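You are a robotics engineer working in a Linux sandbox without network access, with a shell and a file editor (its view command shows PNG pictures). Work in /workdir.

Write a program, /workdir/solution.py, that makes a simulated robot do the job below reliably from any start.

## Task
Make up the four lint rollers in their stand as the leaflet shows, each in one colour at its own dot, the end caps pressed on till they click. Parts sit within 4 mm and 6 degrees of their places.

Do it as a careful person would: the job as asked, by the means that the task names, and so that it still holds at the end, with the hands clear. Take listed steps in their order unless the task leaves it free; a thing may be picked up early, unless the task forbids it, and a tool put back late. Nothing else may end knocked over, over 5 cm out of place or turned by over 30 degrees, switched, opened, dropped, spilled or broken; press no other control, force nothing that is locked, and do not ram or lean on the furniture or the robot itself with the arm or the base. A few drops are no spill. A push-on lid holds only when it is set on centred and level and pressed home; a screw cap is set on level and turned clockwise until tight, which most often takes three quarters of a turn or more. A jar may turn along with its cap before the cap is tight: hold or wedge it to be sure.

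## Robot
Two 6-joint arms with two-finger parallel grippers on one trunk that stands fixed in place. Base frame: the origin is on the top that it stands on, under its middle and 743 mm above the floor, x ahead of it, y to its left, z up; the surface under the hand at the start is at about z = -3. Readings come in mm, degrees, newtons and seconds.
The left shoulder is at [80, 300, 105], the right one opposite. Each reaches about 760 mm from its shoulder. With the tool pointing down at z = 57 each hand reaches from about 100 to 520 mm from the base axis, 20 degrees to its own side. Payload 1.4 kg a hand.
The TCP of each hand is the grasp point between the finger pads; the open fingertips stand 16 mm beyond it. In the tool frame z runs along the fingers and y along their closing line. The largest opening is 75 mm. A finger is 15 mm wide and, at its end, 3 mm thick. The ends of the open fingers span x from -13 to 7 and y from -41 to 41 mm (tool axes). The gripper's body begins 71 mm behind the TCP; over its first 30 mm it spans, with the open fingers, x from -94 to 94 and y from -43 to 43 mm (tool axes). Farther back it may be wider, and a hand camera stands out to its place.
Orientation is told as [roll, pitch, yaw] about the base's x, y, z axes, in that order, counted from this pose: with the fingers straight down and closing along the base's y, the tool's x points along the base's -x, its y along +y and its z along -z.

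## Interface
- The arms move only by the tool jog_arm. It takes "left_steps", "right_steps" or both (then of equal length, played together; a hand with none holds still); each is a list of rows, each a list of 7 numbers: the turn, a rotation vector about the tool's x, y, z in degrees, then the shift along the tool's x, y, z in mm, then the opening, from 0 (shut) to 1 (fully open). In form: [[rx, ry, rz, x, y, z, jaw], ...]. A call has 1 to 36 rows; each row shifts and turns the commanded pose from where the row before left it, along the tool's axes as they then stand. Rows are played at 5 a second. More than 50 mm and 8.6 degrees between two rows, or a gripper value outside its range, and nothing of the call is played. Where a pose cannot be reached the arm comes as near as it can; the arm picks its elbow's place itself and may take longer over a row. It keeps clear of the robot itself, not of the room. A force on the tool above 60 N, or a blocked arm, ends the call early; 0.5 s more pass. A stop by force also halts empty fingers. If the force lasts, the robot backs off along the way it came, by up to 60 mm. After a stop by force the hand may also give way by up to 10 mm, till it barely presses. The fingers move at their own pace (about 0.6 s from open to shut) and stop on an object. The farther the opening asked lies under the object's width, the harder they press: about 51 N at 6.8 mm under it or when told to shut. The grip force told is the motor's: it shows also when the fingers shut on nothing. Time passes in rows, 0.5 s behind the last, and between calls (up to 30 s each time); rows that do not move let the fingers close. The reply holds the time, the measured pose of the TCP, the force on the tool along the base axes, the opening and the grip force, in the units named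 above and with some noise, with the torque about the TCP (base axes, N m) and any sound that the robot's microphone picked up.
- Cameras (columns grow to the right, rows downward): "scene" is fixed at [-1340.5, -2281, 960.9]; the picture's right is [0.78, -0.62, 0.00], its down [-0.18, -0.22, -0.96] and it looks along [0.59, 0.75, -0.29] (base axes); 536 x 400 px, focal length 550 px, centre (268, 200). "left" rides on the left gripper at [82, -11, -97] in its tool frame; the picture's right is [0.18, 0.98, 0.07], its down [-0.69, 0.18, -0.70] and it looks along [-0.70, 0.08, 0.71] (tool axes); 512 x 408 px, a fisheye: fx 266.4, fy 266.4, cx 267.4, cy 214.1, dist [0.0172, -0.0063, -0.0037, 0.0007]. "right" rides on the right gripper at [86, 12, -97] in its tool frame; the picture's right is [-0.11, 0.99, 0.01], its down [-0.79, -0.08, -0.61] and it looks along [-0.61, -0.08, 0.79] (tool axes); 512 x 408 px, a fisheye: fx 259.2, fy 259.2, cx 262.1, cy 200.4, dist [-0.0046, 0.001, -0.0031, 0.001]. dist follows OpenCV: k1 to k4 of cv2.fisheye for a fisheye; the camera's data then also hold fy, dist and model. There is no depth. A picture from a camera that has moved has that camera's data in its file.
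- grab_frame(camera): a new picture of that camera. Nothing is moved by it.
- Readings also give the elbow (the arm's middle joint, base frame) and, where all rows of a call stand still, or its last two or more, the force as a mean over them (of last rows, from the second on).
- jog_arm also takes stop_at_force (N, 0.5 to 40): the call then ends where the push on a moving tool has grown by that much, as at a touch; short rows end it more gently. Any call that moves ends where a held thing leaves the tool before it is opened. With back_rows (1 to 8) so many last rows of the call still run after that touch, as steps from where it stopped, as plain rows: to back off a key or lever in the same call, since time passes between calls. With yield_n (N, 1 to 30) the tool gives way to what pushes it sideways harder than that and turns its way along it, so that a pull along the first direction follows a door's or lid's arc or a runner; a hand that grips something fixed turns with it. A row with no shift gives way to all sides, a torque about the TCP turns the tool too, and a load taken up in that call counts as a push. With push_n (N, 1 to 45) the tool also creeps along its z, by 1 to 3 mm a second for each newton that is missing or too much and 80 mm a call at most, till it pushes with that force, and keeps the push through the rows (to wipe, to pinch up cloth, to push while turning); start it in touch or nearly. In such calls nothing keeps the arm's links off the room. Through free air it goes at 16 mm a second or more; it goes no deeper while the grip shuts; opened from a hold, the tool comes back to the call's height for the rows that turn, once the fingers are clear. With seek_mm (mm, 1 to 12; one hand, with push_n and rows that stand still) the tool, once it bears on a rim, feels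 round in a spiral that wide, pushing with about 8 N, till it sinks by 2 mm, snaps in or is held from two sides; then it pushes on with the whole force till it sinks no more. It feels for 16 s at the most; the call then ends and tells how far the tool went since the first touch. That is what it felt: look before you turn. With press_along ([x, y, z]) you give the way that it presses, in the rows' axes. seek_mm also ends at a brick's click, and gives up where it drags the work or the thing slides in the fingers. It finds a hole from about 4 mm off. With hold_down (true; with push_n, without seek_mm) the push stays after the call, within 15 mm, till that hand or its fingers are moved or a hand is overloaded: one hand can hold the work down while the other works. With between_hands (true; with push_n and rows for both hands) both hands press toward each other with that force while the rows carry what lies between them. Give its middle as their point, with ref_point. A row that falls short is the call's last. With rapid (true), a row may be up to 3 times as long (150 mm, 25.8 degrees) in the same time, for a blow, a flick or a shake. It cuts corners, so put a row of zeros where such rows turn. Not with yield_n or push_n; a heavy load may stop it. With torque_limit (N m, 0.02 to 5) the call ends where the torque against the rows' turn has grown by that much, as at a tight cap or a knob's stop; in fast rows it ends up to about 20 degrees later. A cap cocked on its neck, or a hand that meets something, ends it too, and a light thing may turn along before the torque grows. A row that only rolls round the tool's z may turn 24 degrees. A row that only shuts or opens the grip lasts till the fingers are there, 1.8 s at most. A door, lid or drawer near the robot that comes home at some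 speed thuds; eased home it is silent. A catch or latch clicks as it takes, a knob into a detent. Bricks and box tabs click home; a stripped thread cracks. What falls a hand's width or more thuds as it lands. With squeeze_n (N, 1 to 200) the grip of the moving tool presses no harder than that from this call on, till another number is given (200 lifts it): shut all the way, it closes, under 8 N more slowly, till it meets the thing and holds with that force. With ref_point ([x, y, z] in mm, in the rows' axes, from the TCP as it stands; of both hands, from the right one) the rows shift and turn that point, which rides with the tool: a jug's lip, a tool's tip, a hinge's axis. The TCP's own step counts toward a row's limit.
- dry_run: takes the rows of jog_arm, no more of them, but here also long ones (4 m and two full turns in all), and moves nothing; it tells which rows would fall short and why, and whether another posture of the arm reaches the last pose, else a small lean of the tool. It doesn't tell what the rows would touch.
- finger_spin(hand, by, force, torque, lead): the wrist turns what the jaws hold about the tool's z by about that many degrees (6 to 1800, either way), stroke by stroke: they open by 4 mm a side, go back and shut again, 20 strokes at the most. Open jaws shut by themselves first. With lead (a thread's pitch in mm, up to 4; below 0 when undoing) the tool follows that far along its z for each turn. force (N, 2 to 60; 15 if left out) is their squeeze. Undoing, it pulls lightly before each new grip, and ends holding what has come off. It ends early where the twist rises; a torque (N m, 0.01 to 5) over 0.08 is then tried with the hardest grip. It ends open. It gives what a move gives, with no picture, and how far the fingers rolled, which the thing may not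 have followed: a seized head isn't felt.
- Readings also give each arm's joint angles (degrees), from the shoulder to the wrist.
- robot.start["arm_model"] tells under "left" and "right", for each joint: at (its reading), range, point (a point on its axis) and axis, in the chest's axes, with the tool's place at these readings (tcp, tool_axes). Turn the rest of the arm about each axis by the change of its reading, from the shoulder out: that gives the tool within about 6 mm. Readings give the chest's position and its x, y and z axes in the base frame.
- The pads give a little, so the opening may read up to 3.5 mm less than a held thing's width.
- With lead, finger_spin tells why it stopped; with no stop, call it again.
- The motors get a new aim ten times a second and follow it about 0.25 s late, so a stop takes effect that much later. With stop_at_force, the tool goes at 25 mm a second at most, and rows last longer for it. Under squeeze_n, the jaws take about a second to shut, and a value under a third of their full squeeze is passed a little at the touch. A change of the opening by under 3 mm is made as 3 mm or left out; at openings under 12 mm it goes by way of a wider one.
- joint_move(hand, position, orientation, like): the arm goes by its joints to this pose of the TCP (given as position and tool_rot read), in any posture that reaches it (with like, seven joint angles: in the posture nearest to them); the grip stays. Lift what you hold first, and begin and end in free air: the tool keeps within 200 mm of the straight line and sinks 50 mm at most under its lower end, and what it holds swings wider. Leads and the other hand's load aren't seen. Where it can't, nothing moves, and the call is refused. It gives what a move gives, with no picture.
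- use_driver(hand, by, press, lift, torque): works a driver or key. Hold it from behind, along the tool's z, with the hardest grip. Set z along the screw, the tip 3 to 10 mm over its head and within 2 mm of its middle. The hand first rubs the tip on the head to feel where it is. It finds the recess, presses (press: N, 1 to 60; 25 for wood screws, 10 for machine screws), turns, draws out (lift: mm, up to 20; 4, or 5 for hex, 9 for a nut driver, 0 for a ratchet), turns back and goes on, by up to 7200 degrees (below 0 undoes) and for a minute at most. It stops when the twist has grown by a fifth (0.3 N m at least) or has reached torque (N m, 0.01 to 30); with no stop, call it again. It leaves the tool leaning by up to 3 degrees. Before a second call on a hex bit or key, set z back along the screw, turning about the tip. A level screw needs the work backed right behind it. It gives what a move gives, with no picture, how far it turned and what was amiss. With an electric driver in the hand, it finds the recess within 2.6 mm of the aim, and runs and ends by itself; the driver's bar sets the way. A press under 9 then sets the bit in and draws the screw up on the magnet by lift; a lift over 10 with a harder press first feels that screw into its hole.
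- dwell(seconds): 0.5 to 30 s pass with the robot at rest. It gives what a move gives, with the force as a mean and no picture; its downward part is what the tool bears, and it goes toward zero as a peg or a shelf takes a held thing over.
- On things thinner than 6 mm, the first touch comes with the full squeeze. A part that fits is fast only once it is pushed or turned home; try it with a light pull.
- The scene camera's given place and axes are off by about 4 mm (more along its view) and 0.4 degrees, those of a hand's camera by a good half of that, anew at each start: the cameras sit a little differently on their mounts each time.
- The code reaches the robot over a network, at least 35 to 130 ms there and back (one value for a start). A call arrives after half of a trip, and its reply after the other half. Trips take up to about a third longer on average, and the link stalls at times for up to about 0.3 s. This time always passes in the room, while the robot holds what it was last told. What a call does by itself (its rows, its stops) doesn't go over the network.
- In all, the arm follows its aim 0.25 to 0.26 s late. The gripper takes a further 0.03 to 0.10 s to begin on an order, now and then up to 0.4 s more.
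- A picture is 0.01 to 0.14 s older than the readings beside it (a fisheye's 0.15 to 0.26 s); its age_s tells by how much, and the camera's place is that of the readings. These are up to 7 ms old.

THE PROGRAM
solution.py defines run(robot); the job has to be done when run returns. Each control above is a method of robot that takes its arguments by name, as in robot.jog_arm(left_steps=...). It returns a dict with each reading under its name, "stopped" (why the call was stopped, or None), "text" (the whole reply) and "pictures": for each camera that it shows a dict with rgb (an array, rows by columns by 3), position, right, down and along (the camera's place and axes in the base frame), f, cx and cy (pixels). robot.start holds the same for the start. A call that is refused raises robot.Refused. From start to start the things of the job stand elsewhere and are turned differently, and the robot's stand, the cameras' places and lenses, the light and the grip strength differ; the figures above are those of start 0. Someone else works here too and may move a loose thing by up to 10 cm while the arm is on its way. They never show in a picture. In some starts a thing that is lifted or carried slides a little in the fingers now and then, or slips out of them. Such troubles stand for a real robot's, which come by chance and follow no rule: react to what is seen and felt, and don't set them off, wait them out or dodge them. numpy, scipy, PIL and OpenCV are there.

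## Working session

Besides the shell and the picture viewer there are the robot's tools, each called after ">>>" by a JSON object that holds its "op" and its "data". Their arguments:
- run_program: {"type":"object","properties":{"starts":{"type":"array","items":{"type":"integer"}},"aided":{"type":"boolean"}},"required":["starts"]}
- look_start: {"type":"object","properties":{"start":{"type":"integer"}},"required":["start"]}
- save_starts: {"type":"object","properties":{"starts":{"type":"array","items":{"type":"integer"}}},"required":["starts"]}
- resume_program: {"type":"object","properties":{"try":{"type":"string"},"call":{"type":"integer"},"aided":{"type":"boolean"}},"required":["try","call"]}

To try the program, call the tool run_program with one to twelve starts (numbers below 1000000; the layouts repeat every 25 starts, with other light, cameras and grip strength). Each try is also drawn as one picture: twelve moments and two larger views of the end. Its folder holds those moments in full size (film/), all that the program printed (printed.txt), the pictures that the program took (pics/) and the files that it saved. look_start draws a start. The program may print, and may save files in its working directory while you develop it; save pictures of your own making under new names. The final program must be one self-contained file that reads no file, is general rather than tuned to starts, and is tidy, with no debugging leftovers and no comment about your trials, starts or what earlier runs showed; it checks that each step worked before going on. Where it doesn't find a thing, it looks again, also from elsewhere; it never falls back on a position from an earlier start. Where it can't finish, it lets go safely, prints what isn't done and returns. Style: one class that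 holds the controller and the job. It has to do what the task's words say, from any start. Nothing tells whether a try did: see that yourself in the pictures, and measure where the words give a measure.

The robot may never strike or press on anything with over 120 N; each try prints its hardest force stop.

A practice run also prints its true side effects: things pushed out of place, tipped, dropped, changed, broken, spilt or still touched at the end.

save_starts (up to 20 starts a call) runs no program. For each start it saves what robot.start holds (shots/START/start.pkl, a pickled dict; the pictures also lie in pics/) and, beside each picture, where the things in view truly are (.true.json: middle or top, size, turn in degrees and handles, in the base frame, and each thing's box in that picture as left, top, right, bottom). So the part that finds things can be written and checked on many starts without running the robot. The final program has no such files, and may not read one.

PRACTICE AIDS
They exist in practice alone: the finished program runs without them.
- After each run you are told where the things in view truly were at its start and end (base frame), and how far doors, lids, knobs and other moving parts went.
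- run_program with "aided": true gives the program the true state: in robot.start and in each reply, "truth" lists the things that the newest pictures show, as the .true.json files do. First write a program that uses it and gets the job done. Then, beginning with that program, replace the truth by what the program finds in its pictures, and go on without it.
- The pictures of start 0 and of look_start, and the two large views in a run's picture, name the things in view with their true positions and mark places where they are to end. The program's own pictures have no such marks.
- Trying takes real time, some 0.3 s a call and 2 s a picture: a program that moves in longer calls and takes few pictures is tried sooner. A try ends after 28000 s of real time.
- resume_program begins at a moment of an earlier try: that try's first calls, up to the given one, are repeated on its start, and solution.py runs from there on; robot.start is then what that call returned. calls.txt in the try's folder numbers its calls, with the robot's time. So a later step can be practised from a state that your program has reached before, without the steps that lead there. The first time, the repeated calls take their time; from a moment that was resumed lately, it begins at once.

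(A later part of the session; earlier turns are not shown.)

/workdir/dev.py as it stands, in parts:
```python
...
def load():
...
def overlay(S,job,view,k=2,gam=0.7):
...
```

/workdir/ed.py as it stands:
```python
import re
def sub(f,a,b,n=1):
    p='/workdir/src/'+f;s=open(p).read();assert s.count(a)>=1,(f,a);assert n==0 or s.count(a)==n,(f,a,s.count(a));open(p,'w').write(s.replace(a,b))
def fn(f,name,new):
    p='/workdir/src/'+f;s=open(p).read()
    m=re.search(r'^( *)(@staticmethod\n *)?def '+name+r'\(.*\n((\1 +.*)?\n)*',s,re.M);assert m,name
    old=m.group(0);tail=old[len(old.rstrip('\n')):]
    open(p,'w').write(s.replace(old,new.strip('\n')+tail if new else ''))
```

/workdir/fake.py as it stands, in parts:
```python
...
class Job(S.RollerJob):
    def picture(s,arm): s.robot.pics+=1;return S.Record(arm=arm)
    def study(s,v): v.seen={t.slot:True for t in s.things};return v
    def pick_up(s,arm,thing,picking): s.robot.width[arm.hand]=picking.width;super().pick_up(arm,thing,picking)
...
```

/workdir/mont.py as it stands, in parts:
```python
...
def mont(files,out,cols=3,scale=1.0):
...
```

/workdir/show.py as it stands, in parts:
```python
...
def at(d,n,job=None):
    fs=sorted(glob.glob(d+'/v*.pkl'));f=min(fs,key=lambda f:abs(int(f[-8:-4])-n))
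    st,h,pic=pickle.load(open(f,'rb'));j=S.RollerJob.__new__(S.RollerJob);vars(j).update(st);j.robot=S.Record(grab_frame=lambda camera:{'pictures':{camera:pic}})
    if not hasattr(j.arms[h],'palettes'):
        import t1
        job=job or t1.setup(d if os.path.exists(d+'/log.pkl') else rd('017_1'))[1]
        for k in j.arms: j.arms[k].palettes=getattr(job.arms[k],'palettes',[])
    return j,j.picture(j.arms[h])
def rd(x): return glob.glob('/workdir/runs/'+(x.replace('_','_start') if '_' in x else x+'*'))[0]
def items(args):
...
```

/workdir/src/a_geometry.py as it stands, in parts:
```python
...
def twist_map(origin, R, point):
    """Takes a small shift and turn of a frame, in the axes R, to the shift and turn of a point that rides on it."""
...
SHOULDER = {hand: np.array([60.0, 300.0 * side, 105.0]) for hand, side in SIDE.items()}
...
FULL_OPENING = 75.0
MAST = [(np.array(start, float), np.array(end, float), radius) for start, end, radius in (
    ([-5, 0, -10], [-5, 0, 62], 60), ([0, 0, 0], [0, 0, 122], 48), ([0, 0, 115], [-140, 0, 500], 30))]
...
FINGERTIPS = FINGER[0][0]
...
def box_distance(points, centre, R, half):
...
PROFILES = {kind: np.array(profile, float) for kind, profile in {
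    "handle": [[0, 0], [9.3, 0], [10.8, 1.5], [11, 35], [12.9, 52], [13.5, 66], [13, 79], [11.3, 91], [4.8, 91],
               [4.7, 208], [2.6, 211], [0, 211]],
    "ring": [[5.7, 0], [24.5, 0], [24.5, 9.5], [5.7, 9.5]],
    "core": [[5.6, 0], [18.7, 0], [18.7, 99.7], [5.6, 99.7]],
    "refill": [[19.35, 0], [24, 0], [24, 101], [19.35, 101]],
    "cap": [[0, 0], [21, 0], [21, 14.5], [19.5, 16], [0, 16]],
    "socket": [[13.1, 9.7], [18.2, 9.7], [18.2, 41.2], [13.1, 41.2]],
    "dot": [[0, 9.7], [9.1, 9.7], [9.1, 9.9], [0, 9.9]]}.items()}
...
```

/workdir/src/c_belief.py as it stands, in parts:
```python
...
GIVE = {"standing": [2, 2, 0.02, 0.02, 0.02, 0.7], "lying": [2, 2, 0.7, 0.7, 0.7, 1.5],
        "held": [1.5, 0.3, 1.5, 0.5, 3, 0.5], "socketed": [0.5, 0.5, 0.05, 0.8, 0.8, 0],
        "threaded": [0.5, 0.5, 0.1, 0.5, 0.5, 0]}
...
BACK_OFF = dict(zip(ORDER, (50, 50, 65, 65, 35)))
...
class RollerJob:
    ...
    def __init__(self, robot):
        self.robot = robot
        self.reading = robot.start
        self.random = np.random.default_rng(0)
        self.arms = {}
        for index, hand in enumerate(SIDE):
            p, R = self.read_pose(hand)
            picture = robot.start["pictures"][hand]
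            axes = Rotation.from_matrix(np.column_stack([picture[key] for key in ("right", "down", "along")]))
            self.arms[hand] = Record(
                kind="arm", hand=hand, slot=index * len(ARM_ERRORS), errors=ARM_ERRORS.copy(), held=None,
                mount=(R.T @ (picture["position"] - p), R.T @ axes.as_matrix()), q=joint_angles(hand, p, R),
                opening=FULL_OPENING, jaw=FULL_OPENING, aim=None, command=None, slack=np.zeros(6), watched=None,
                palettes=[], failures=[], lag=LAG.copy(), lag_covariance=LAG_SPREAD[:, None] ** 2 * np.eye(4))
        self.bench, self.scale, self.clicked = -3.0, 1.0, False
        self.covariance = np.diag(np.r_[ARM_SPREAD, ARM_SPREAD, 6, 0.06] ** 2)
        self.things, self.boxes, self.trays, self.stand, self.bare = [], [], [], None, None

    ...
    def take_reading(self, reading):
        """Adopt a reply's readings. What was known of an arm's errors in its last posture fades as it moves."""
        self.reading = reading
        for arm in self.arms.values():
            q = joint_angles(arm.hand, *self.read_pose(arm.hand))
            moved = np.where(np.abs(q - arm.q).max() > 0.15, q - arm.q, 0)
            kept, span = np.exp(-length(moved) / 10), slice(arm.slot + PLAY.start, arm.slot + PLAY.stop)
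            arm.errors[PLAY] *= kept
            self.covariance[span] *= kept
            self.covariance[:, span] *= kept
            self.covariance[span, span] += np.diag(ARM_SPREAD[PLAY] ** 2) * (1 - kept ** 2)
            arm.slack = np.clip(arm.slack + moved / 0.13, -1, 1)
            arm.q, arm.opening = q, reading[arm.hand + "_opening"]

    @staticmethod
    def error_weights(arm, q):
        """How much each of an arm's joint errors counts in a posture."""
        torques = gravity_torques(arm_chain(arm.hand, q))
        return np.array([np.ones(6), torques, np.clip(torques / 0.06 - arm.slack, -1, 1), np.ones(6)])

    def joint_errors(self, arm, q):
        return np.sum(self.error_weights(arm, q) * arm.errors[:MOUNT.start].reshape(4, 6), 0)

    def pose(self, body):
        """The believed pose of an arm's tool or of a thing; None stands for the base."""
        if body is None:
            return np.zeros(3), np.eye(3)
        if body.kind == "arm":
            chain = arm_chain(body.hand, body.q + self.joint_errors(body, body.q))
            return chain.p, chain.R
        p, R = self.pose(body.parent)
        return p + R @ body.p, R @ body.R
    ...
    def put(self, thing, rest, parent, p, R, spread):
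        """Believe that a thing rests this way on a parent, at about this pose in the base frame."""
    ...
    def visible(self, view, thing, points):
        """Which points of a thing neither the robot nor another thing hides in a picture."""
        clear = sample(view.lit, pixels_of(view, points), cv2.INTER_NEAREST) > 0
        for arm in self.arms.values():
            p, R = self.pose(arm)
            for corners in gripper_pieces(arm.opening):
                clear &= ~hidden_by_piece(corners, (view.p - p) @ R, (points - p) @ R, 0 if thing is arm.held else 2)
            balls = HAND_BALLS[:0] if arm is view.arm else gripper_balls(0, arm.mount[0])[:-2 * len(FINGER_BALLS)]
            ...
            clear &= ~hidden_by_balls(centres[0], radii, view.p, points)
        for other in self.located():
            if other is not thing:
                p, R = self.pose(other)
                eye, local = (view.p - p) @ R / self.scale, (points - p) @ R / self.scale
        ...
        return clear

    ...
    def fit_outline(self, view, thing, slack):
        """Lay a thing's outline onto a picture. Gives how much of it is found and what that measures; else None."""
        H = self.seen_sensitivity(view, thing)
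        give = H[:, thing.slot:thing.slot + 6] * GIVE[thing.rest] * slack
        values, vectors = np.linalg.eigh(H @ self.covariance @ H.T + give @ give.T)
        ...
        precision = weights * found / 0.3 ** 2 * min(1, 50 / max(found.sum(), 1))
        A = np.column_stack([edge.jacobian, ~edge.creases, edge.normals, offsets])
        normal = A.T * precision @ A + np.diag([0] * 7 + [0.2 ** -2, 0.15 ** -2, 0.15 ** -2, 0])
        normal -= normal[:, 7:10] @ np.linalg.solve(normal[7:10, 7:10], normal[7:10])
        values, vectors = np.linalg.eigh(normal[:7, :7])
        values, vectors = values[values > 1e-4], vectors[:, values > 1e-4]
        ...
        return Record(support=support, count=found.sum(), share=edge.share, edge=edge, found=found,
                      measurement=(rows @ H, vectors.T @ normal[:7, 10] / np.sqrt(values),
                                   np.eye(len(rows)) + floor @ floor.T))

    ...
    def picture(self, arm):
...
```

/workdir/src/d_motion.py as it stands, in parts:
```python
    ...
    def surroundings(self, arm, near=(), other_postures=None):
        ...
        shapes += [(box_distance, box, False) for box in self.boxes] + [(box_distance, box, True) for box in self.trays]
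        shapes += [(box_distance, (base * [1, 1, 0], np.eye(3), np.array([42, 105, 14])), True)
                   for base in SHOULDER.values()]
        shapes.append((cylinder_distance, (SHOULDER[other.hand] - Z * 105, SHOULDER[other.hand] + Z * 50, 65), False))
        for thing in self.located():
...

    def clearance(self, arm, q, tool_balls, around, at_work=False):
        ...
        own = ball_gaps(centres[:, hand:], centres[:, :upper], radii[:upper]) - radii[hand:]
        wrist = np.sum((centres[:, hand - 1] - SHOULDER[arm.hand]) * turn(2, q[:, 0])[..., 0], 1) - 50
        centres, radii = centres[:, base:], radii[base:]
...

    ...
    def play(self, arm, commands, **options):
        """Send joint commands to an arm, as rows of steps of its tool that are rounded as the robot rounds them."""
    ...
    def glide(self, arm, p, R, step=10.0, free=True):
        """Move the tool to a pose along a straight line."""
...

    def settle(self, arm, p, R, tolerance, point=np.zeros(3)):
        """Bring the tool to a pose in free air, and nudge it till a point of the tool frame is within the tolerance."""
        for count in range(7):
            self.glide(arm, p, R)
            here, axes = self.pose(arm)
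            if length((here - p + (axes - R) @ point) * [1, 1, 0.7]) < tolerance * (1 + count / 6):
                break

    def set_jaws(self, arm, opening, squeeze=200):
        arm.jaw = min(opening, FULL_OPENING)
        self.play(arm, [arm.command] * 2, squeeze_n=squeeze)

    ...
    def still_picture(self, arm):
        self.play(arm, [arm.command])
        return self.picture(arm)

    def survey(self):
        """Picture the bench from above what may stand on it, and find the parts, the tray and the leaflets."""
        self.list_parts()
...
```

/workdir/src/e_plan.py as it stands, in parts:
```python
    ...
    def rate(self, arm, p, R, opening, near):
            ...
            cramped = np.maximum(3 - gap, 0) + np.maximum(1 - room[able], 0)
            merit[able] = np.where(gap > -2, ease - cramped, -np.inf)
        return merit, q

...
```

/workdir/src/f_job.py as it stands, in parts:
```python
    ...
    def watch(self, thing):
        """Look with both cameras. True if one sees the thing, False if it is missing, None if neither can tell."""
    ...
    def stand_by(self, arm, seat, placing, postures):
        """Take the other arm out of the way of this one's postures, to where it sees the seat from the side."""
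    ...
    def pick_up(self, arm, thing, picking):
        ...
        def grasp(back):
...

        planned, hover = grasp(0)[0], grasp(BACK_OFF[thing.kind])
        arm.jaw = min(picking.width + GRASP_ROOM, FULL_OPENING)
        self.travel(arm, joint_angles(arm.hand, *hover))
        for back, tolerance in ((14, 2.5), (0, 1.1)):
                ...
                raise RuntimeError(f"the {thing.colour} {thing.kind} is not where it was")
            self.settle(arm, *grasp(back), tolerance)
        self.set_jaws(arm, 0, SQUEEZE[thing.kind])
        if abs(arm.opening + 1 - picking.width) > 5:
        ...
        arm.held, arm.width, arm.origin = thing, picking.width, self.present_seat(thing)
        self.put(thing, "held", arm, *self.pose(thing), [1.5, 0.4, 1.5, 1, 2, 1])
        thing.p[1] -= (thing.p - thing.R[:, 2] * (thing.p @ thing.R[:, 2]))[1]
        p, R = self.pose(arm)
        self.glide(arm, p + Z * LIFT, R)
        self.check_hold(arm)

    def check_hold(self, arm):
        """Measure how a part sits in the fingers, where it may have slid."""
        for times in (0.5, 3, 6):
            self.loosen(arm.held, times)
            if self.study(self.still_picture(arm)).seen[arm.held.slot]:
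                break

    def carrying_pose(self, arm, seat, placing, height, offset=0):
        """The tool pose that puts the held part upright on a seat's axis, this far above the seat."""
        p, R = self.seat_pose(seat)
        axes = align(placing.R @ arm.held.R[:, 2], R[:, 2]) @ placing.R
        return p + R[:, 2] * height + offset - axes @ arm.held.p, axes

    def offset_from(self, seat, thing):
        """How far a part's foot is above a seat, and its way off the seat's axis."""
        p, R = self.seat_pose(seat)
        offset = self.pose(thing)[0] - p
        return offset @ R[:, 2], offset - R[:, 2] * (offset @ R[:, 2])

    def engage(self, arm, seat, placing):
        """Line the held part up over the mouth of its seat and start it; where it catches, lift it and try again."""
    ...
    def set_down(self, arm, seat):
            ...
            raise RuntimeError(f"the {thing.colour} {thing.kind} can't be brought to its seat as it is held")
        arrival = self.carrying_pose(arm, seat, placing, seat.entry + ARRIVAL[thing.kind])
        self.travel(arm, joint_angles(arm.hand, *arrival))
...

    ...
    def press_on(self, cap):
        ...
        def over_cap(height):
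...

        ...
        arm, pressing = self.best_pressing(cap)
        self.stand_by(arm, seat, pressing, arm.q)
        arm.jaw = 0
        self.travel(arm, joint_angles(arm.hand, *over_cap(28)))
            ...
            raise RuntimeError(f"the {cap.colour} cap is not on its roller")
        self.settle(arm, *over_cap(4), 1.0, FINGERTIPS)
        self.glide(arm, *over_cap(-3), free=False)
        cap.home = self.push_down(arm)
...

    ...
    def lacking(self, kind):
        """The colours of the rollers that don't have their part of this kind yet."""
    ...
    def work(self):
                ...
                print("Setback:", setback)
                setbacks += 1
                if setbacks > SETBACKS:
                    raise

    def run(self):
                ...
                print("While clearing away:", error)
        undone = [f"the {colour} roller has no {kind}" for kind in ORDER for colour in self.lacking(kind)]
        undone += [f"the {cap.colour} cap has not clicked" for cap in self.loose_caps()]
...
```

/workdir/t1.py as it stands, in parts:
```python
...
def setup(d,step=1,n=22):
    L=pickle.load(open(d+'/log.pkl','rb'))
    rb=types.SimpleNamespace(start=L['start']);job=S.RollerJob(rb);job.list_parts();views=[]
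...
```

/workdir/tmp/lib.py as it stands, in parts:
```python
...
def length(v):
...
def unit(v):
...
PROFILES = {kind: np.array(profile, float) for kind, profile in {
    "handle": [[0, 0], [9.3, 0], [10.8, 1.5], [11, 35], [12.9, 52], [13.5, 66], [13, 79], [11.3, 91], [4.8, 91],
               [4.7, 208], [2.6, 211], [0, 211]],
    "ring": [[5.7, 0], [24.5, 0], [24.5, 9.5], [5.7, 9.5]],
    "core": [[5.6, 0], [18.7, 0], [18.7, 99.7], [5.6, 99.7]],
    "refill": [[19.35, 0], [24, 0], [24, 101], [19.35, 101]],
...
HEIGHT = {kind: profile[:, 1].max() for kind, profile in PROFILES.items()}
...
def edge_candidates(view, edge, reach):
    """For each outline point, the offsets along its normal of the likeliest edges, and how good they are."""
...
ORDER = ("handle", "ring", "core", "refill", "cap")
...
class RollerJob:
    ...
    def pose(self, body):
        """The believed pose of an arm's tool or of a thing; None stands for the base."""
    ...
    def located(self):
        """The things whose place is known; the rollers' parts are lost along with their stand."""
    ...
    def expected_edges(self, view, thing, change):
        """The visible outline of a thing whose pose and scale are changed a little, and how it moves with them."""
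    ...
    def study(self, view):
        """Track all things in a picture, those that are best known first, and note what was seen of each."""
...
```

View /workdir/tmp/a.png

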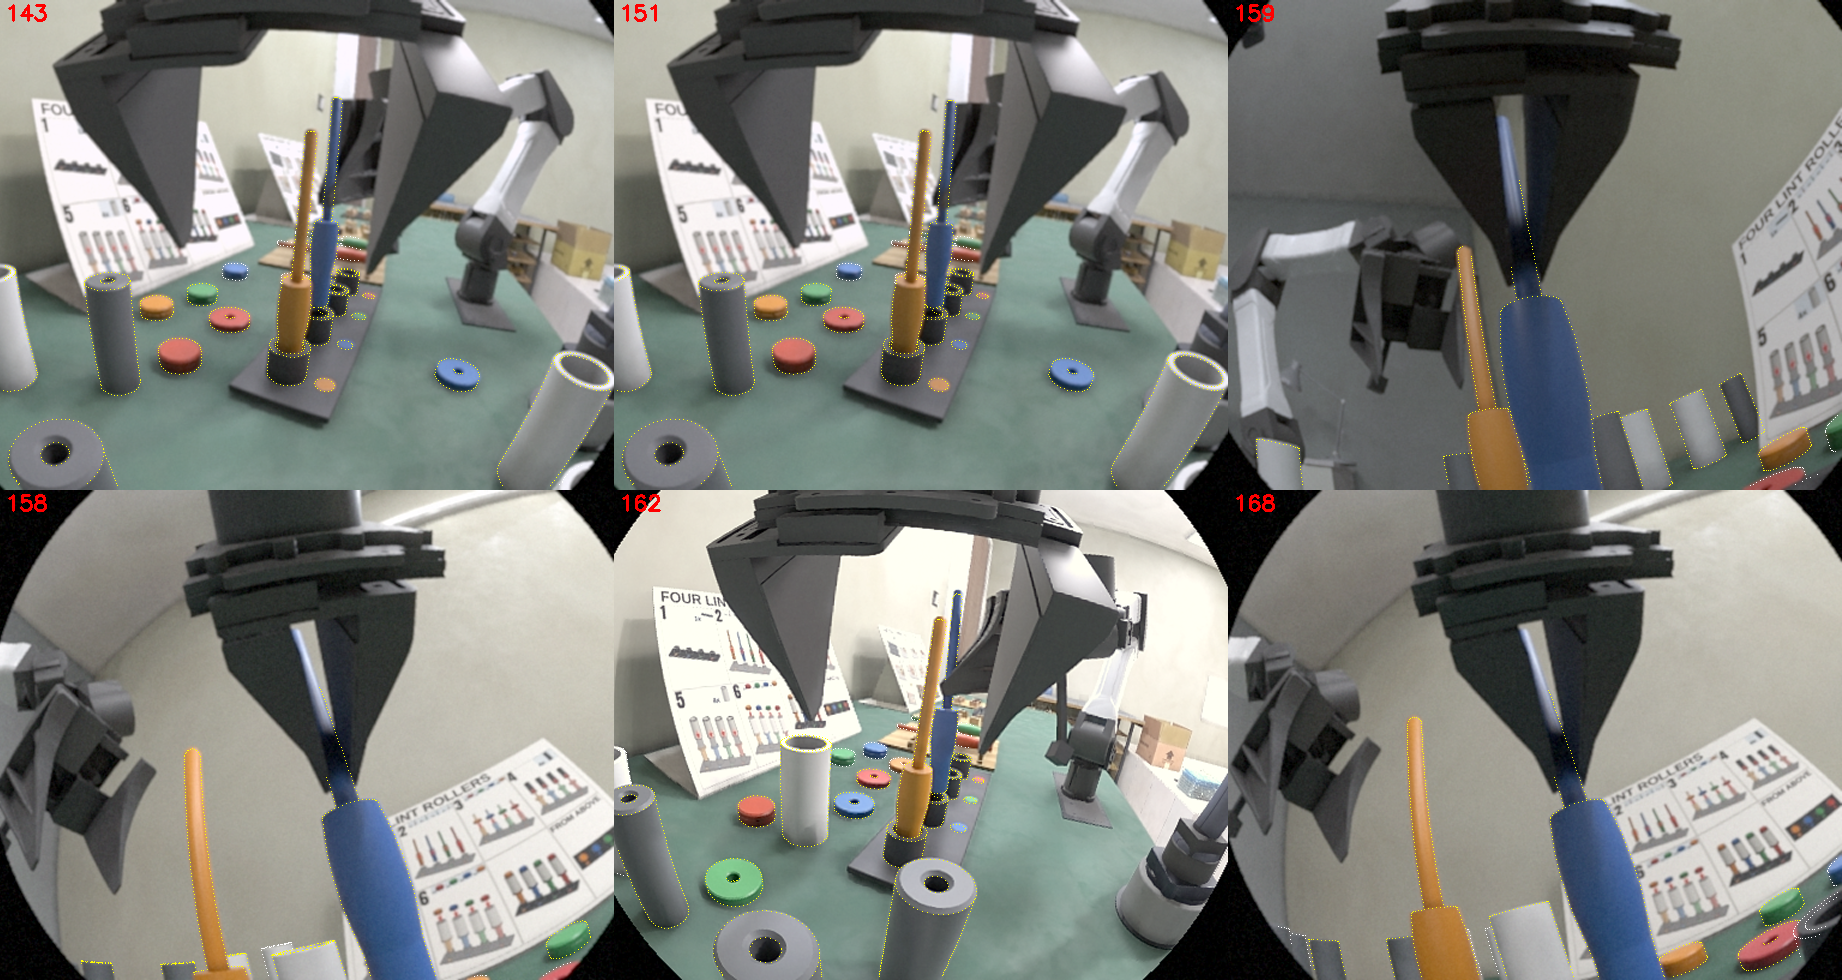

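```bash
cd /workdir && cat > t23.py <<'EOF'
"""collect outline residuals of close things"""
from show import *
import t1
OBS=[];last={}
om=S.match_edges
def me(*a): r=om(*a);last['r']=r;return r
S.match_edges=me
for r in sys.argv[1:]:
    d=rd(r);L,job,views=t1.setup(d if os.path.exists(d+'/log.pkl') else rd('017_1'))
    for f in sorted(glob.glob(d+'/v*.pkl')):
        j,v=at(d,int(f[-8:-4]),job);j.study(v)
        for t in j.located():
            p,R=j.pose(t)
            if v.seen[t.slot] and t.kind!='stand' and S.length(p+R[:,2]*S.HEIGHT[t.kind]/2-v.p)<190:
                e=j.expected_edges(v,t,np.zeros(7));o,m=S.edge_candidates(v,e,4);k=(m*np.exp(-0.5*(o/1.5)**2)).argmax(1);i=np.arange(len(k));o,m=o[i,k],m[i,k];ok=(m>0.4)&(abs(o)<3)
                loc=(e.points-p)@R/j.scale;pull=e.jacobian[:,:3]@R;rad=S.unit(loc*[1,1,0])
                OBS.append(dict(run=r,kind=t.kind,rest=t.rest,o=o[ok],J=e.jacobian[ok],rz=np.c_[S.length(loc[:,:2]),loc[:,2]][ok],n=np.c_[(pull*rad).sum(1),pull[:,2]][ok]*j.scale,cr=e.creases[ok]))
pickle.dump(OBS,open('tmp/res_%s.pkl'%sys.argv[1],'wb'))
EOF
cat > t24.py <<'EOF'
from dev import *
S=load();O=sum([pickle.load(open(f,'rb')) for f in glob.glob('tmp/res_*.pkl')],[])
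def key(kind,rz,n,cr):
    phi=np.degrees(np.arctan2(n[1],n[0]))
    if kind=='handle' and abs(phi)<12: return ('side',int(rz[1]//7*7+3) if rz[1]<91 else int((rz[1]-91)//30*30+106))
    v=S.length(S.PROFILES[kind]-rz).argmin()
    if abs(phi)<3: return ('side',0)
    return ('v%g,%g'%tuple(S.PROFILES[kind][v])+'c'*int(cr),int(round(phi/30)*30))
for kind in S.ORDER:
    obs=[o for o in O if o['kind']==kind and len(o['o'])>20];K=[[key(kind,*x) for x in zip(o['rz'],o['n'],o['cr'])] for o in obs];keys=sorted(set(sum(K,[])));ix={k:i for i,k in enumerate(keys)}
    N=np.eye(len(keys))*1.;b=np.zeros(len(keys));cnt=np.zeros(len(keys))
    for o,ks in zip(obs,K):
        A=np.zeros((len(ks),len(keys)));A[np.arange(len(ks)),[ix[k] for k in ks]]=S.length(o['n']);cnt+=(A>0).sum(0)
        sd={'standing':[.4,.4,.3,.1,.1,.1],'held':[2,2,2,3,3,3]}.get(o['rest'],[.6,.6,.6,.4,.4,.4]);J=o['J'][:,:6]*sd;W=np.linalg.inv(J@J.T+np.eye(len(ks))*0.4**2*max(1,len(ks)/50))
        N+=A.T@W@A;b+=A.T@W@o['o']
    x=np.linalg.solve(N,b);print(kind,len(obs));g=None
    for k,v,c in zip(keys,x,cnt):
        if c>40: print(('\n  '+k[0] if k[0]!=g else ''),'%d:%.2f'%(k[1],v),end='');g=k[0]
    print()
EOF
(OMP_NUM_THREADS=1 python t23.py 022_0 022_2 017_1 & OMP_NUM_THREADS=1 python t23.py 022_4 022_5 019_1; wait); OMP_NUM_THREADS=1 python t24.py
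```

```text
handle 468

  side 3:0.21 10:0.12 17:0.11 24:0.08 31:0.04 38:-0.05 45:0.04 52:0.21 59:0.24 66:0.04 73:0.21 80:0.23 87:0.45 106:0.07 136:0.09 166:0.12 196:0.12
  v10.8,1.5 -30:0.17
  v11.3,91 0:0.43 30:0.43 60:0.32 90:0.31
  v2.6,211 30:0.40 60:0.09 90:0.01
  v4.7,208 30:0.37
  v9.3,0 -90:0.59 -60:0.33
ring 207

  side 0:0.33
  v24.5,0 -90:0.17 -60:0.05 -30:-0.05 0:0.08
  v24.5,9.5 0:0.15 30:-0.13 60:-0.06 90:0.09
  v5.7,0 -150:-0.56
  v5.7,9.5 90:-0.14 120:-0.12 150:-0.28 180:0.09
core 94

  side 0:0.03
  v18.7,0 -60:-0.42 -30:-0.48 0:-0.24
  v18.7,99.7 0:0.09 30:-0.04 60:0.21 90:0.19
  v18.7,99.7c -30:0.12 0:0.21 90:0.44 120:-0.09
  v5.6,99.7 -180:0.14 120:0.09 150:-0.02 180:0.05
  v5.6,99.7c -180:0.05 -150:0.04 60:-0.19 90:0.02
refill 81

  side 0:0.07
  v19.35,101 90:0.24 120:0.01 150:-0.14 180:-0.27
  v19.35,101c -180:-0.28 -150:-0.25 60:0.09 90:0.22
  v24,0 -90:-0.07 -60:0.10 -30:-0.02 0:-0.05
  v24,101 0:0.00 30:-0.02 60:0.18 90:0.35
  v24,101c -30:0.03 0:0.10 90:0.40 120:0.04
cap 89

  side 0:0.22
  v19.5,16 60:-0.09 90:-0.01
  v21,0 -60:0.01 -30:0.00 0:0.07
  v21,14.5 0:0.14 30:-0.11
```

```bash
cd /workdir && cat > e1.py <<'EOF'
from ed import *
sub('a_geometry.py','''    "handle": [[0, 0], [9.3, 0], [10.8, 1.5], [11, 35], [12.9, 52], [13.5, 66], [13, 79], [11.3, 91], [4.8, 91],
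               [4.7, 208], [2.6, 211], [0, 211]],
    "ring": [[5.7, 0], [24.5, 0], [24.5, 9.5], [5.7, 9.5]],
    "core": [[5.6, 0], [18.7, 0], [18.7, 99.7], [5.6, 99.7]],
    "refill": [[19.35, 0], [24, 0], [24, 101], [19.35, 101]],
    "cap": [[0, 0], [21, 0], [21, 14.5], [19.5, 16], [0, 16]],
''','''    "handle": [[0, 0], [9.9, 0], [11, 1.2], [11, 36], [13.1, 52], [13.5, 60], [13.5, 73], [12.9, 82], [11.75, 91.3],
               [4.85, 91.3], [4.85, 208.5], [2.7, 211.1], [0, 211.1]],
    "ring": [[6.5, 0], [23.9, 0], [24.8, 0.9], [24.8, 8.7], [23.9, 9.6], [6.5, 9.6], [5.6, 8.7], [5.6, 0.9]],
    "core": [[5.6, 0], [17.8, 0], [18.7, 1], [18.7, 99.9], [5.6, 99.9]],
    "refill": [[19.6, 0], [24.05, 0], [24.05, 101.2], [19.6, 101.2]],
    "cap": [[0, 0], [20.7, 0], [21.2, 0.5], [21.2, 13.9], [19.4, 16], [0, 16]],
''')
sub('c_belief.py','''        A = np.column_stack([edge.jacobian, ~edge.creases, edge.normals, offsets])
        normal = A.T * precision @ A + np.diag([0] * 7 + [0.2 ** -2, 0.15 ** -2, 0.15 ** -2, 0])
        normal -= normal[:, 7:10] @ np.linalg.solve(normal[7:10, 7:10], normal[7:10])
''','''        girth, heights = length(edge.jacobian[:, :3]), edge.points @ self.pose(thing)[1][:, 2]
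        flaws = [0.2 * ~edge.creases, 0.15 * edge.normals, 0.03 * girth, 0.002 * girth * (heights - heights.mean())]
        A = np.column_stack([edge.jacobian, offsets, *flaws])
        normal = A.T * precision @ A + np.diag([0] * 8 + [1] * 5)
        normal -= normal[:, 8:] @ np.linalg.solve(normal[8:, 8:], normal[8:])
''')
sub('c_belief.py','normal[:7, 10]','normal[:7, 7]')
fn('c_belief.py','loosen','''
    @staticmethod
    def give(thing):
        """The ways, as columns, in which a thing may shift and turn by itself; a held one turns about the TCP."""
        return twist_map(thing.p * (thing.rest != "held"), np.eye(3), thing.p) * GIVE[thing.rest]

    def loosen(self, thing, times=1.0):
        span = slice(thing.slot, thing.slot + 6)
        self.covariance[span, span] += self.give(thing) @ self.give(thing).T * times ** 2
''')
sub('c_belief.py','''H[:, thing.slot:thing.slot + 6] * GIVE[thing.rest] * slack''','''H[:, thing.slot:thing.slot + 6] @ self.give(thing) * slack''')
sub('f_job.py','''        self.put(thing, "held", arm, *self.pose(thing), [1.5, 0.4, 1.5, 1, 2, 1])
''','''        self.put(thing, "held", arm, *self.pose(thing), np.full(6, 0.2))
        self.loosen(thing, 1.2)
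''')
fn('f_job.py','check_hold','''
    def check_hold(self, arm):
        """Measure how a part sits in the fingers, where it may have slid down or along its axis."""
        def support(p):
            thing.p = p
            fit = self.fit_outline(view, thing, 1.5)
            return fit.support if fit else 0

        thing, view = arm.held, self.still_picture(arm)
        places = [thing.p] + [thing.p - way * slide for way in (thing.R[:, 2], self.pose(arm)[1][2])
                              for slide in np.arange(5, 0.15 * HEIGHT[thing.kind] + 10, 5)]
        supports = np.array([support(p) for p in places])
        slid = supports.max() > max(supports[0] + 0.06, 0.45)
        thing.p = places[supports.argmax() if slid else 0]
        for times in (2 if slid else 0.5, 3, 5):
            self.loosen(thing, times)
            if self.study(view).seen[thing.slot]:
                break
            view = self.still_picture(arm)
''')
sub('f_job.py','''            self.play(arm, [arm.command])
            if self.watch(thing) is False:
                self.loosen(thing, 5)
                continue
''','''            if attempt:
                self.check_hold(arm)
            self.play(arm, [arm.command])
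            if self.watch(thing) is False and attempt < 2:
                continue
''')
# leaflets hide things
sub('c_belief.py','''        for other in self.located():
            if other is not thing:
''','''        for centre, R, half in self.boxes:
            eye, local = (view.p - centre) @ R + X * half, (points - centre) @ R + X * half
            crossing = eye + (local - eye) * eye[0] / (eye[0] - local[:, :1])
            clear &= (local[:, 0] * eye[0] > 0) | (np.abs(crossing) > half).any(1)
        for other in self.located():
            if other is not thing:
''')
# guard
sub('d_motion.py','''        wrist = np.sum(''','''        for foot in FEET:
            own = np.minimum(own, box_distance(centres[:, hand:], foot, np.eye(3), GUARDED_HALF) - radii[hand:])
        wrist = np.sum(''')
sub('d_motion.py','''        shapes += [(box_distance, (base * [1, 1, 0], np.eye(3), np.array([42, 105, 14])), True)
                   for base in SHOULDER.values()]
''','''        shapes += [(box_distance, (foot, np.eye(3), FOOT_HALF), True) for foot in FEET]
''')
sub('a_geometry.py','''MAST = [''','''
# The arms' foot plates, the room over each that the robot keeps its hands out of, and the camera mast between them.
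FEET = [shoulder * [1, 1, 0] for shoulder in SHOULDER.values()]
FOOT_HALF, GUARDED_HALF = np.array([42, 105, 14]), np.array([42, 118, 60])
MAST = [''')
# shun failed postures
sub('e_plan.py','''            merit[able] = np.where(gap > -2, ease - cramped, -np.inf)''','''            failed = sum(np.exp(-(length(q[able][:, 0] - posture) / 18) ** 2) for posture in arm.failures)
            merit[able] = np.where(gap > -2, ease - cramped - failed, -np.inf)''')
sub('f_job.py','''        planned, hover = grasp(0)[0], grasp(BACK_OFF[thing.kind])
''','''        planned, hover = grasp(0)[0], grasp(BACK_OFF[thing.kind])
        self.attempt = arm, picking.postures[0]
''')
sub('f_job.py','''        arrival = self.carrying_pose(''','''        self.attempt = arm, placing.postures[0]
        arrival = self.carrying_pose(''')
sub('f_job.py','''        self.stand_by(arm, seat, pressing, arm.q)
''','''        self.attempt = arm, pressing.postures[0]
        self.stand_by(arm, seat, pressing, arm.q)
''')
sub('f_job.py','''            try:
                for arm in self.arms.values():
                    if arm.held:''','''            self.attempt = None
            try:
                for arm in self.arms.values():
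                    if arm.held:''')
sub('f_job.py','''                setbacks += 1
''','''                if self.attempt:
                    self.attempt[0].failures.append(self.attempt[1])
                setbacks += 1
''')
sub('c_belief.py','self.bench, self.scale, self.clicked = -3.0, 1.0, False','self.bench, self.scale, self.clicked, self.attempt = -3.0, 1.0, False, None')
fn('d_motion.py','settle','''
    def settle(self, arm, p, R, tolerance, point=np.zeros(3)):
        """Bring the tool to a pose in free air and nudge it till a point of it is within the tolerance; else False."""
        for count in range(7):
            self.glide(arm, p, R)
            here, axes = self.pose(arm)
            miss = length((here - p + (axes - R) @ point) * [1, 1, 0.7])
            if miss < tolerance * (1 + count / 6):
                break
        return miss < tolerance + 3
''')
sub('f_job.py','''            self.settle(arm, *grasp(back), tolerance)
''','''            if not self.settle(arm, *grasp(back), tolerance):
                self.glide(arm, *hover)
                raise RuntimeError(f"the hand does not get to the {thing.colour} {thing.kind}")
''')
sub('f_job.py','''        self.settle(arm, *over_cap(4), 1.0, FINGERTIPS)
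''','''        if not self.settle(arm, *over_cap(4), 1.0, FINGERTIPS):
            raise RuntimeError(f"the fingertips do not get to the {cap.colour} cap")
''')
s=open('show.py').read().replace("    return j,j.picture(j.arms[h])","    for a in j.arms.values(): vars(a).setdefault('failures',[])\n    return j,j.picture(j.arms[h])");open('show.py','w').write(s)
EOF
python e1.py; (OMP_NUM_THREADS=1 python t23.py 022_0 022_2 017_1 & OMP_NUM_THREADS=1 python t23.py 022_4 022_5 019_1; wait); OMP_NUM_THREADS=1 python t24.py;  OMP_NUM_THREADS=1 timeout 500 python t1.py runs/022_start{0,2,4,5}
```

```text
handle 472

  side 3:0.05 10:-0.01 17:0.02 24:0.04 31:0.05 38:0.01 45:-0.02 52:0.03 59:0.08 66:-0.00 73:0.03 80:0.03 87:0.06 106:0.02 136:0.02 166:0.03 196:0.01
  v11,1.2 -30:-0.10 0:-0.07
  v11.75,91.3 0:0.05 30:-0.01 60:-0.04 90:0.04
  v2.7,211.1 30:0.26 60:0.05 90:0.01
  v4.85,208.5 30:0.09
  v9.9,0 -90:0.46 -60:0.10 -30:-0.04
ring 209

  side 0:0.12
  v23.9,0 -90:0.11 -60:0.17
  v23.9,9.6 60:0.22 90:0.30
  v24.8,0.9 -60:0.14 -30:0.09 0:-0.02
  v24.8,8.7 0:0.11 30:0.07 60:0.15
  v5.6,0.9 -150:-0.07
  v5.6,8.7 150:0.05 180:0.01
  v6.5,9.6 90:-0.07 120:0.19
core 92

  side 0:0.00
  v17.8,0 -60:-0.16 -30:-0.20
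  v18.7,1 -30:-0.21 0:-0.21
  v18.7,1c -60:-0.02 -30:-0.18
  v18.7,99.9 0:0.05 30:-0.06 60:0.18 90:-0.01
  v18.7,99.9c -30:0.16 0:0.19 90:0.11 120:-0.03
  v5.6,99.9 -180:0.17 120:0.20 150:-0.00 180:0.05
  v5.6,99.9c -180:0.06 -150:0.05 60:-0.26 90:-0.07
refill 80

  side 0:0.05
  v19.6,101.2 90:0.33 120:0.08 150:-0.02 180:-0.07
  v19.6,101.2c -180:-0.11 -150:-0.05 60:-0.07 90:0.46
  v24.05,0 -60:-0.02 -30:-0.13 0:-0.11
  v24.05,101.2 0:-0.02 30:-0.04 60:0.15 90:0.38
  v24.05,101.2c -30:-0.02 0:0.12 90:0.52 120:0.11
cap 89

  side 0:0.04
  v19.4,16 30:0.06 60:0.06 90:0.11
  v20.7,0 -60:0.06
  v21.2,0.5 -30:0.03 0:-0.05
  v21.2,13.9 0:0.10 30:0.11
runs/022_start0 7s bench -4.3 scale 1.033 []Traceback (most recent call last):
  File "/workdir/t1.py", line 16, in <module>
    e=np.array([d for n,d in compare(S,job,L['start']['truth'])]);ok=abs(e).max(1)<20
                                           ~~~~~~~~~~^^^^^^^^^
KeyError: 'truth'
```

```bash
cd /workdir && cat > e1.py <<'EOF'
from ed import *
sub('a_geometry.py','[24.8, 8.7], [23.9, 9.6], [6.5, 9.6], [5.6, 8.7]','[24.8, 9], [24, 9.8], [6.5, 9.8], [5.6, 8.9]')
sub('a_geometry.py','[24.05, 101.2], [19.6, 101.2]','[24.05, 101.5], [19.6, 101.5]')
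sub('f_job.py','''[f"the {colour} roller has no {kind}" for kind in ORDER for colour in self.lacking(kind)]''','''[f"no {kind} at {', '.join(self.lacking(kind))}" for kind in ORDER if self.lacking(kind)]''')
s=open('t1.py').read().replace("    e=np.array([d for","    if 'truth' not in L['start']: continue\n    e=np.array([d for");open('t1.py','w').write(s)
s=open('fake.py').read().replace("    def study(s,v)","    def fit_outline(s,*a): return None\n    def study(s,v)");open('fake.py','w').write(s)
EOF
python e1.py; cat > t25.py <<'EOF'
"""check_hold on logged pictures"""
from show import *
import t1
for r in sys.argv[1:]:
    d=rd(r);L,job,views=t1.setup(d if os.path.exists(d+'/log.pkl') else rd('017_1'));rng=np.random.default_rng(0);o=[];N=0
    for f in sorted(glob.glob(d+'/v*.pkl'))[::3]:
        st,h,_=pickle.load(open(f,'rb'))
        if not st['arms'][h].held: continue
        n=int(f[-8:-4]);j,v=at(d,n,job);t=v.arm.held;j.still_picture=lambda a:v;p0=t.p.copy();j.check_hold(v.arm);p1=t.p.copy();N+=1
        if S.length(p1-p0)>3 or not v.seen[t.slot]: o.append('%d%s moved %.0f %s'%(n,t.kind,S.length(p1-p0),v.seen[t.slot]))
        s=rng.uniform(3,0.1*S.HEIGHT[t.kind]+6);t.p=t.p+t.R[:,2]*s;j.check_hold(v.arm)
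        if S.length(t.p-p1)>2: o.append('%d%s slide %.0f err %.0f %s'%(n,t.kind,s,S.length(t.p-p1),v.seen[t.slot]))
    print(r,N,'; '.join(o))
EOF
(OMP_NUM_THREADS=1 timeout 500 python t1.py runs/022_start{0,2,4,5}; OMP_NUM_THREADS=1 timeout 400 python fake.py 5 7 8) & OMP_NUM_THREADS=1 timeout 500 python t25.py 022_5 022_4 019_1; wait
```

```text
runs/022_start0 8s bench -4.4 scale 1.032 []
runs/022_start2 7s bench -3.5 scale 1.016 []
runs/022_start4 14s bench -4.9 scale 0.959 []
runs/022_start5 7s bench -7.9 scale 0.923 []
022_5 13 97handle slide 18 err 8 True; 261handle moved 24 True; 268handle moved 4 True
022_4 13 197handle slide 18 err 9 True; 219handle moved 3 True; 359ring slide 3 err 4 True; 367ring slide 6 err 4 True
019_1 24 376ring slide 6 err 7 True; 669refill slide 3 err 5 TrueTraceback (most recent call last):
  File "/workdir/fake.py", line 72, in <module>
    for a in sys.argv[1:]: trial(int(a),len(sys.argv)==2)
                           ~~~~~^^^^^^^^^^^^^^^^^^^^^^^^^
  File "/workdir/fake.py", line 58, in trial
    j.survey()
    ~~~~~~~~^^
  File "/workdir/tmp/lib.py", line 1367, in survey
    arm.palettes.append(views[-1].palette)
                        ^^^^^^^^^^^^^^^^^
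AttributeError: 'types.SimpleNamespace' object has no attribute 'palette'
```

```bash
cd /workdir && sed -i 's/return S.Record(arm=arm)/return S.Record(arm=arm,palette=0)/' fake.py && cat > t26.py <<'EOF'
from show import *
ims=[]
for (d,n),s in zip(items('022_4:359 367 197 019_1:376 669 022_5:97'.split()),(3,6,18,6,3,18)):
    j,v=at(d,n);t=v.arm.held;j.still_picture=lambda a:v;p0=t.p.copy();a0=t.R[:,2];j.check_hold(v.arm);ims.append(overlay(S,j,v,2)[250:,250:750]);p1=t.p.copy();a1=t.R[:,2];s1=j.fit_outline(v,t,0).support
    t.p=t.p+t.R[:,2]*s;j.check_hold(v.arm);ims.append(overlay(S,j,v,2)[250:,250:750]);print(n,p0,a0,'|',p1,a1,'%.2f'%s1,'|',t.p,t.R[:,2],'%.2f'%j.fit_outline(v,t,0).support)
mont(ims,'tmp/a.png',6,0.65)
EOF
OMP_NUM_THREADS=1 timeout 400 python fake.py 5 7 8 & OMP_NUM_THREADS=1 python t26.py; wait
```

```text
359 [11.82  1.32 12.64] [-0.79  0.02 -0.61] | [12.06  1.51 14.4 ] [-0.8  0.  -0.6] 0.55 | [ 7.88  0.81 14.68] [-0.7   0.01 -0.72] 0.77
367 [12.    0.94 14.24] [-0.8   0.01 -0.6 ] | [12.1   1.17 14.32] [-0.8  0.  -0.6] 0.57 | [ 7.79  0.92 15.  ] [-0.7   0.01 -0.71] 0.82
197 [62.75  2.55 19.56] [-0.97  0.01 -0.26] | [62.71  1.1  18.55] [-0.97  0.01 -0.23] 0.56 | [54.4   1.25 15.98] [-0.97  0.01 -0.24] 0.55
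376 [10.71  0.02 17.19] [-0.71 -0.   -0.71] | [10.78  0.61 17.41] [-0.71  0.   -0.7 ] 0.77 | [12.33 -1.31 18.52] [-0.77  0.01 -0.64] 0.45
669 [46.51  1.27 38.  ] [-0.77 -0.01 -0.64] | [46.3   1.37 38.7 ] [-0.77 -0.01 -0.64] 0.92 | [46.18  1.35 38.52] [-0.77 -0.01 -0.64] 0.92
97 [102.96   0.19  24.55] [-0.99 -0.   -0.17] | [102.5    0.13  26.82] [-0.98 -0.   -0.18] 0.89 | [102.45   0.06  27.37] [-0.98  0.   -0.19] 0.90
5 38s 705 3412 | *r2.5 l4.5 r3.4 r3.3 r3.9 | l2.8 r3.1 r3.2 *l2.4 r3.4 | r4.2 r4.2 r3.9 l4.4 | r3.7 l4.0 r4.2 l4.4 | r4.3 l4.4 r4.5 l4.6
7 37s 694 3405 | *r1.8 *r0.3 l3.8 r4.0 r3.0 r1.9 | r2.8 r3.0 r3.3 r3.6 | r4.2 r4.1 r3.8 l4.3 | l3.9 r3.8 l4.2 r2.3 | l4.2 r4.3 l4.5 l4.6
8 24s 672 3173 | *r2.4 l3.9 r3.6 r3.7 r2.6 | r2.3 r2.9 r3.3 r3.5 | r4.1 r3.9 r3.8 l4.5 | l3.7 r3.4 l3.7 l4.0 | r4.0 l4.3 l4.6 l4.6
```

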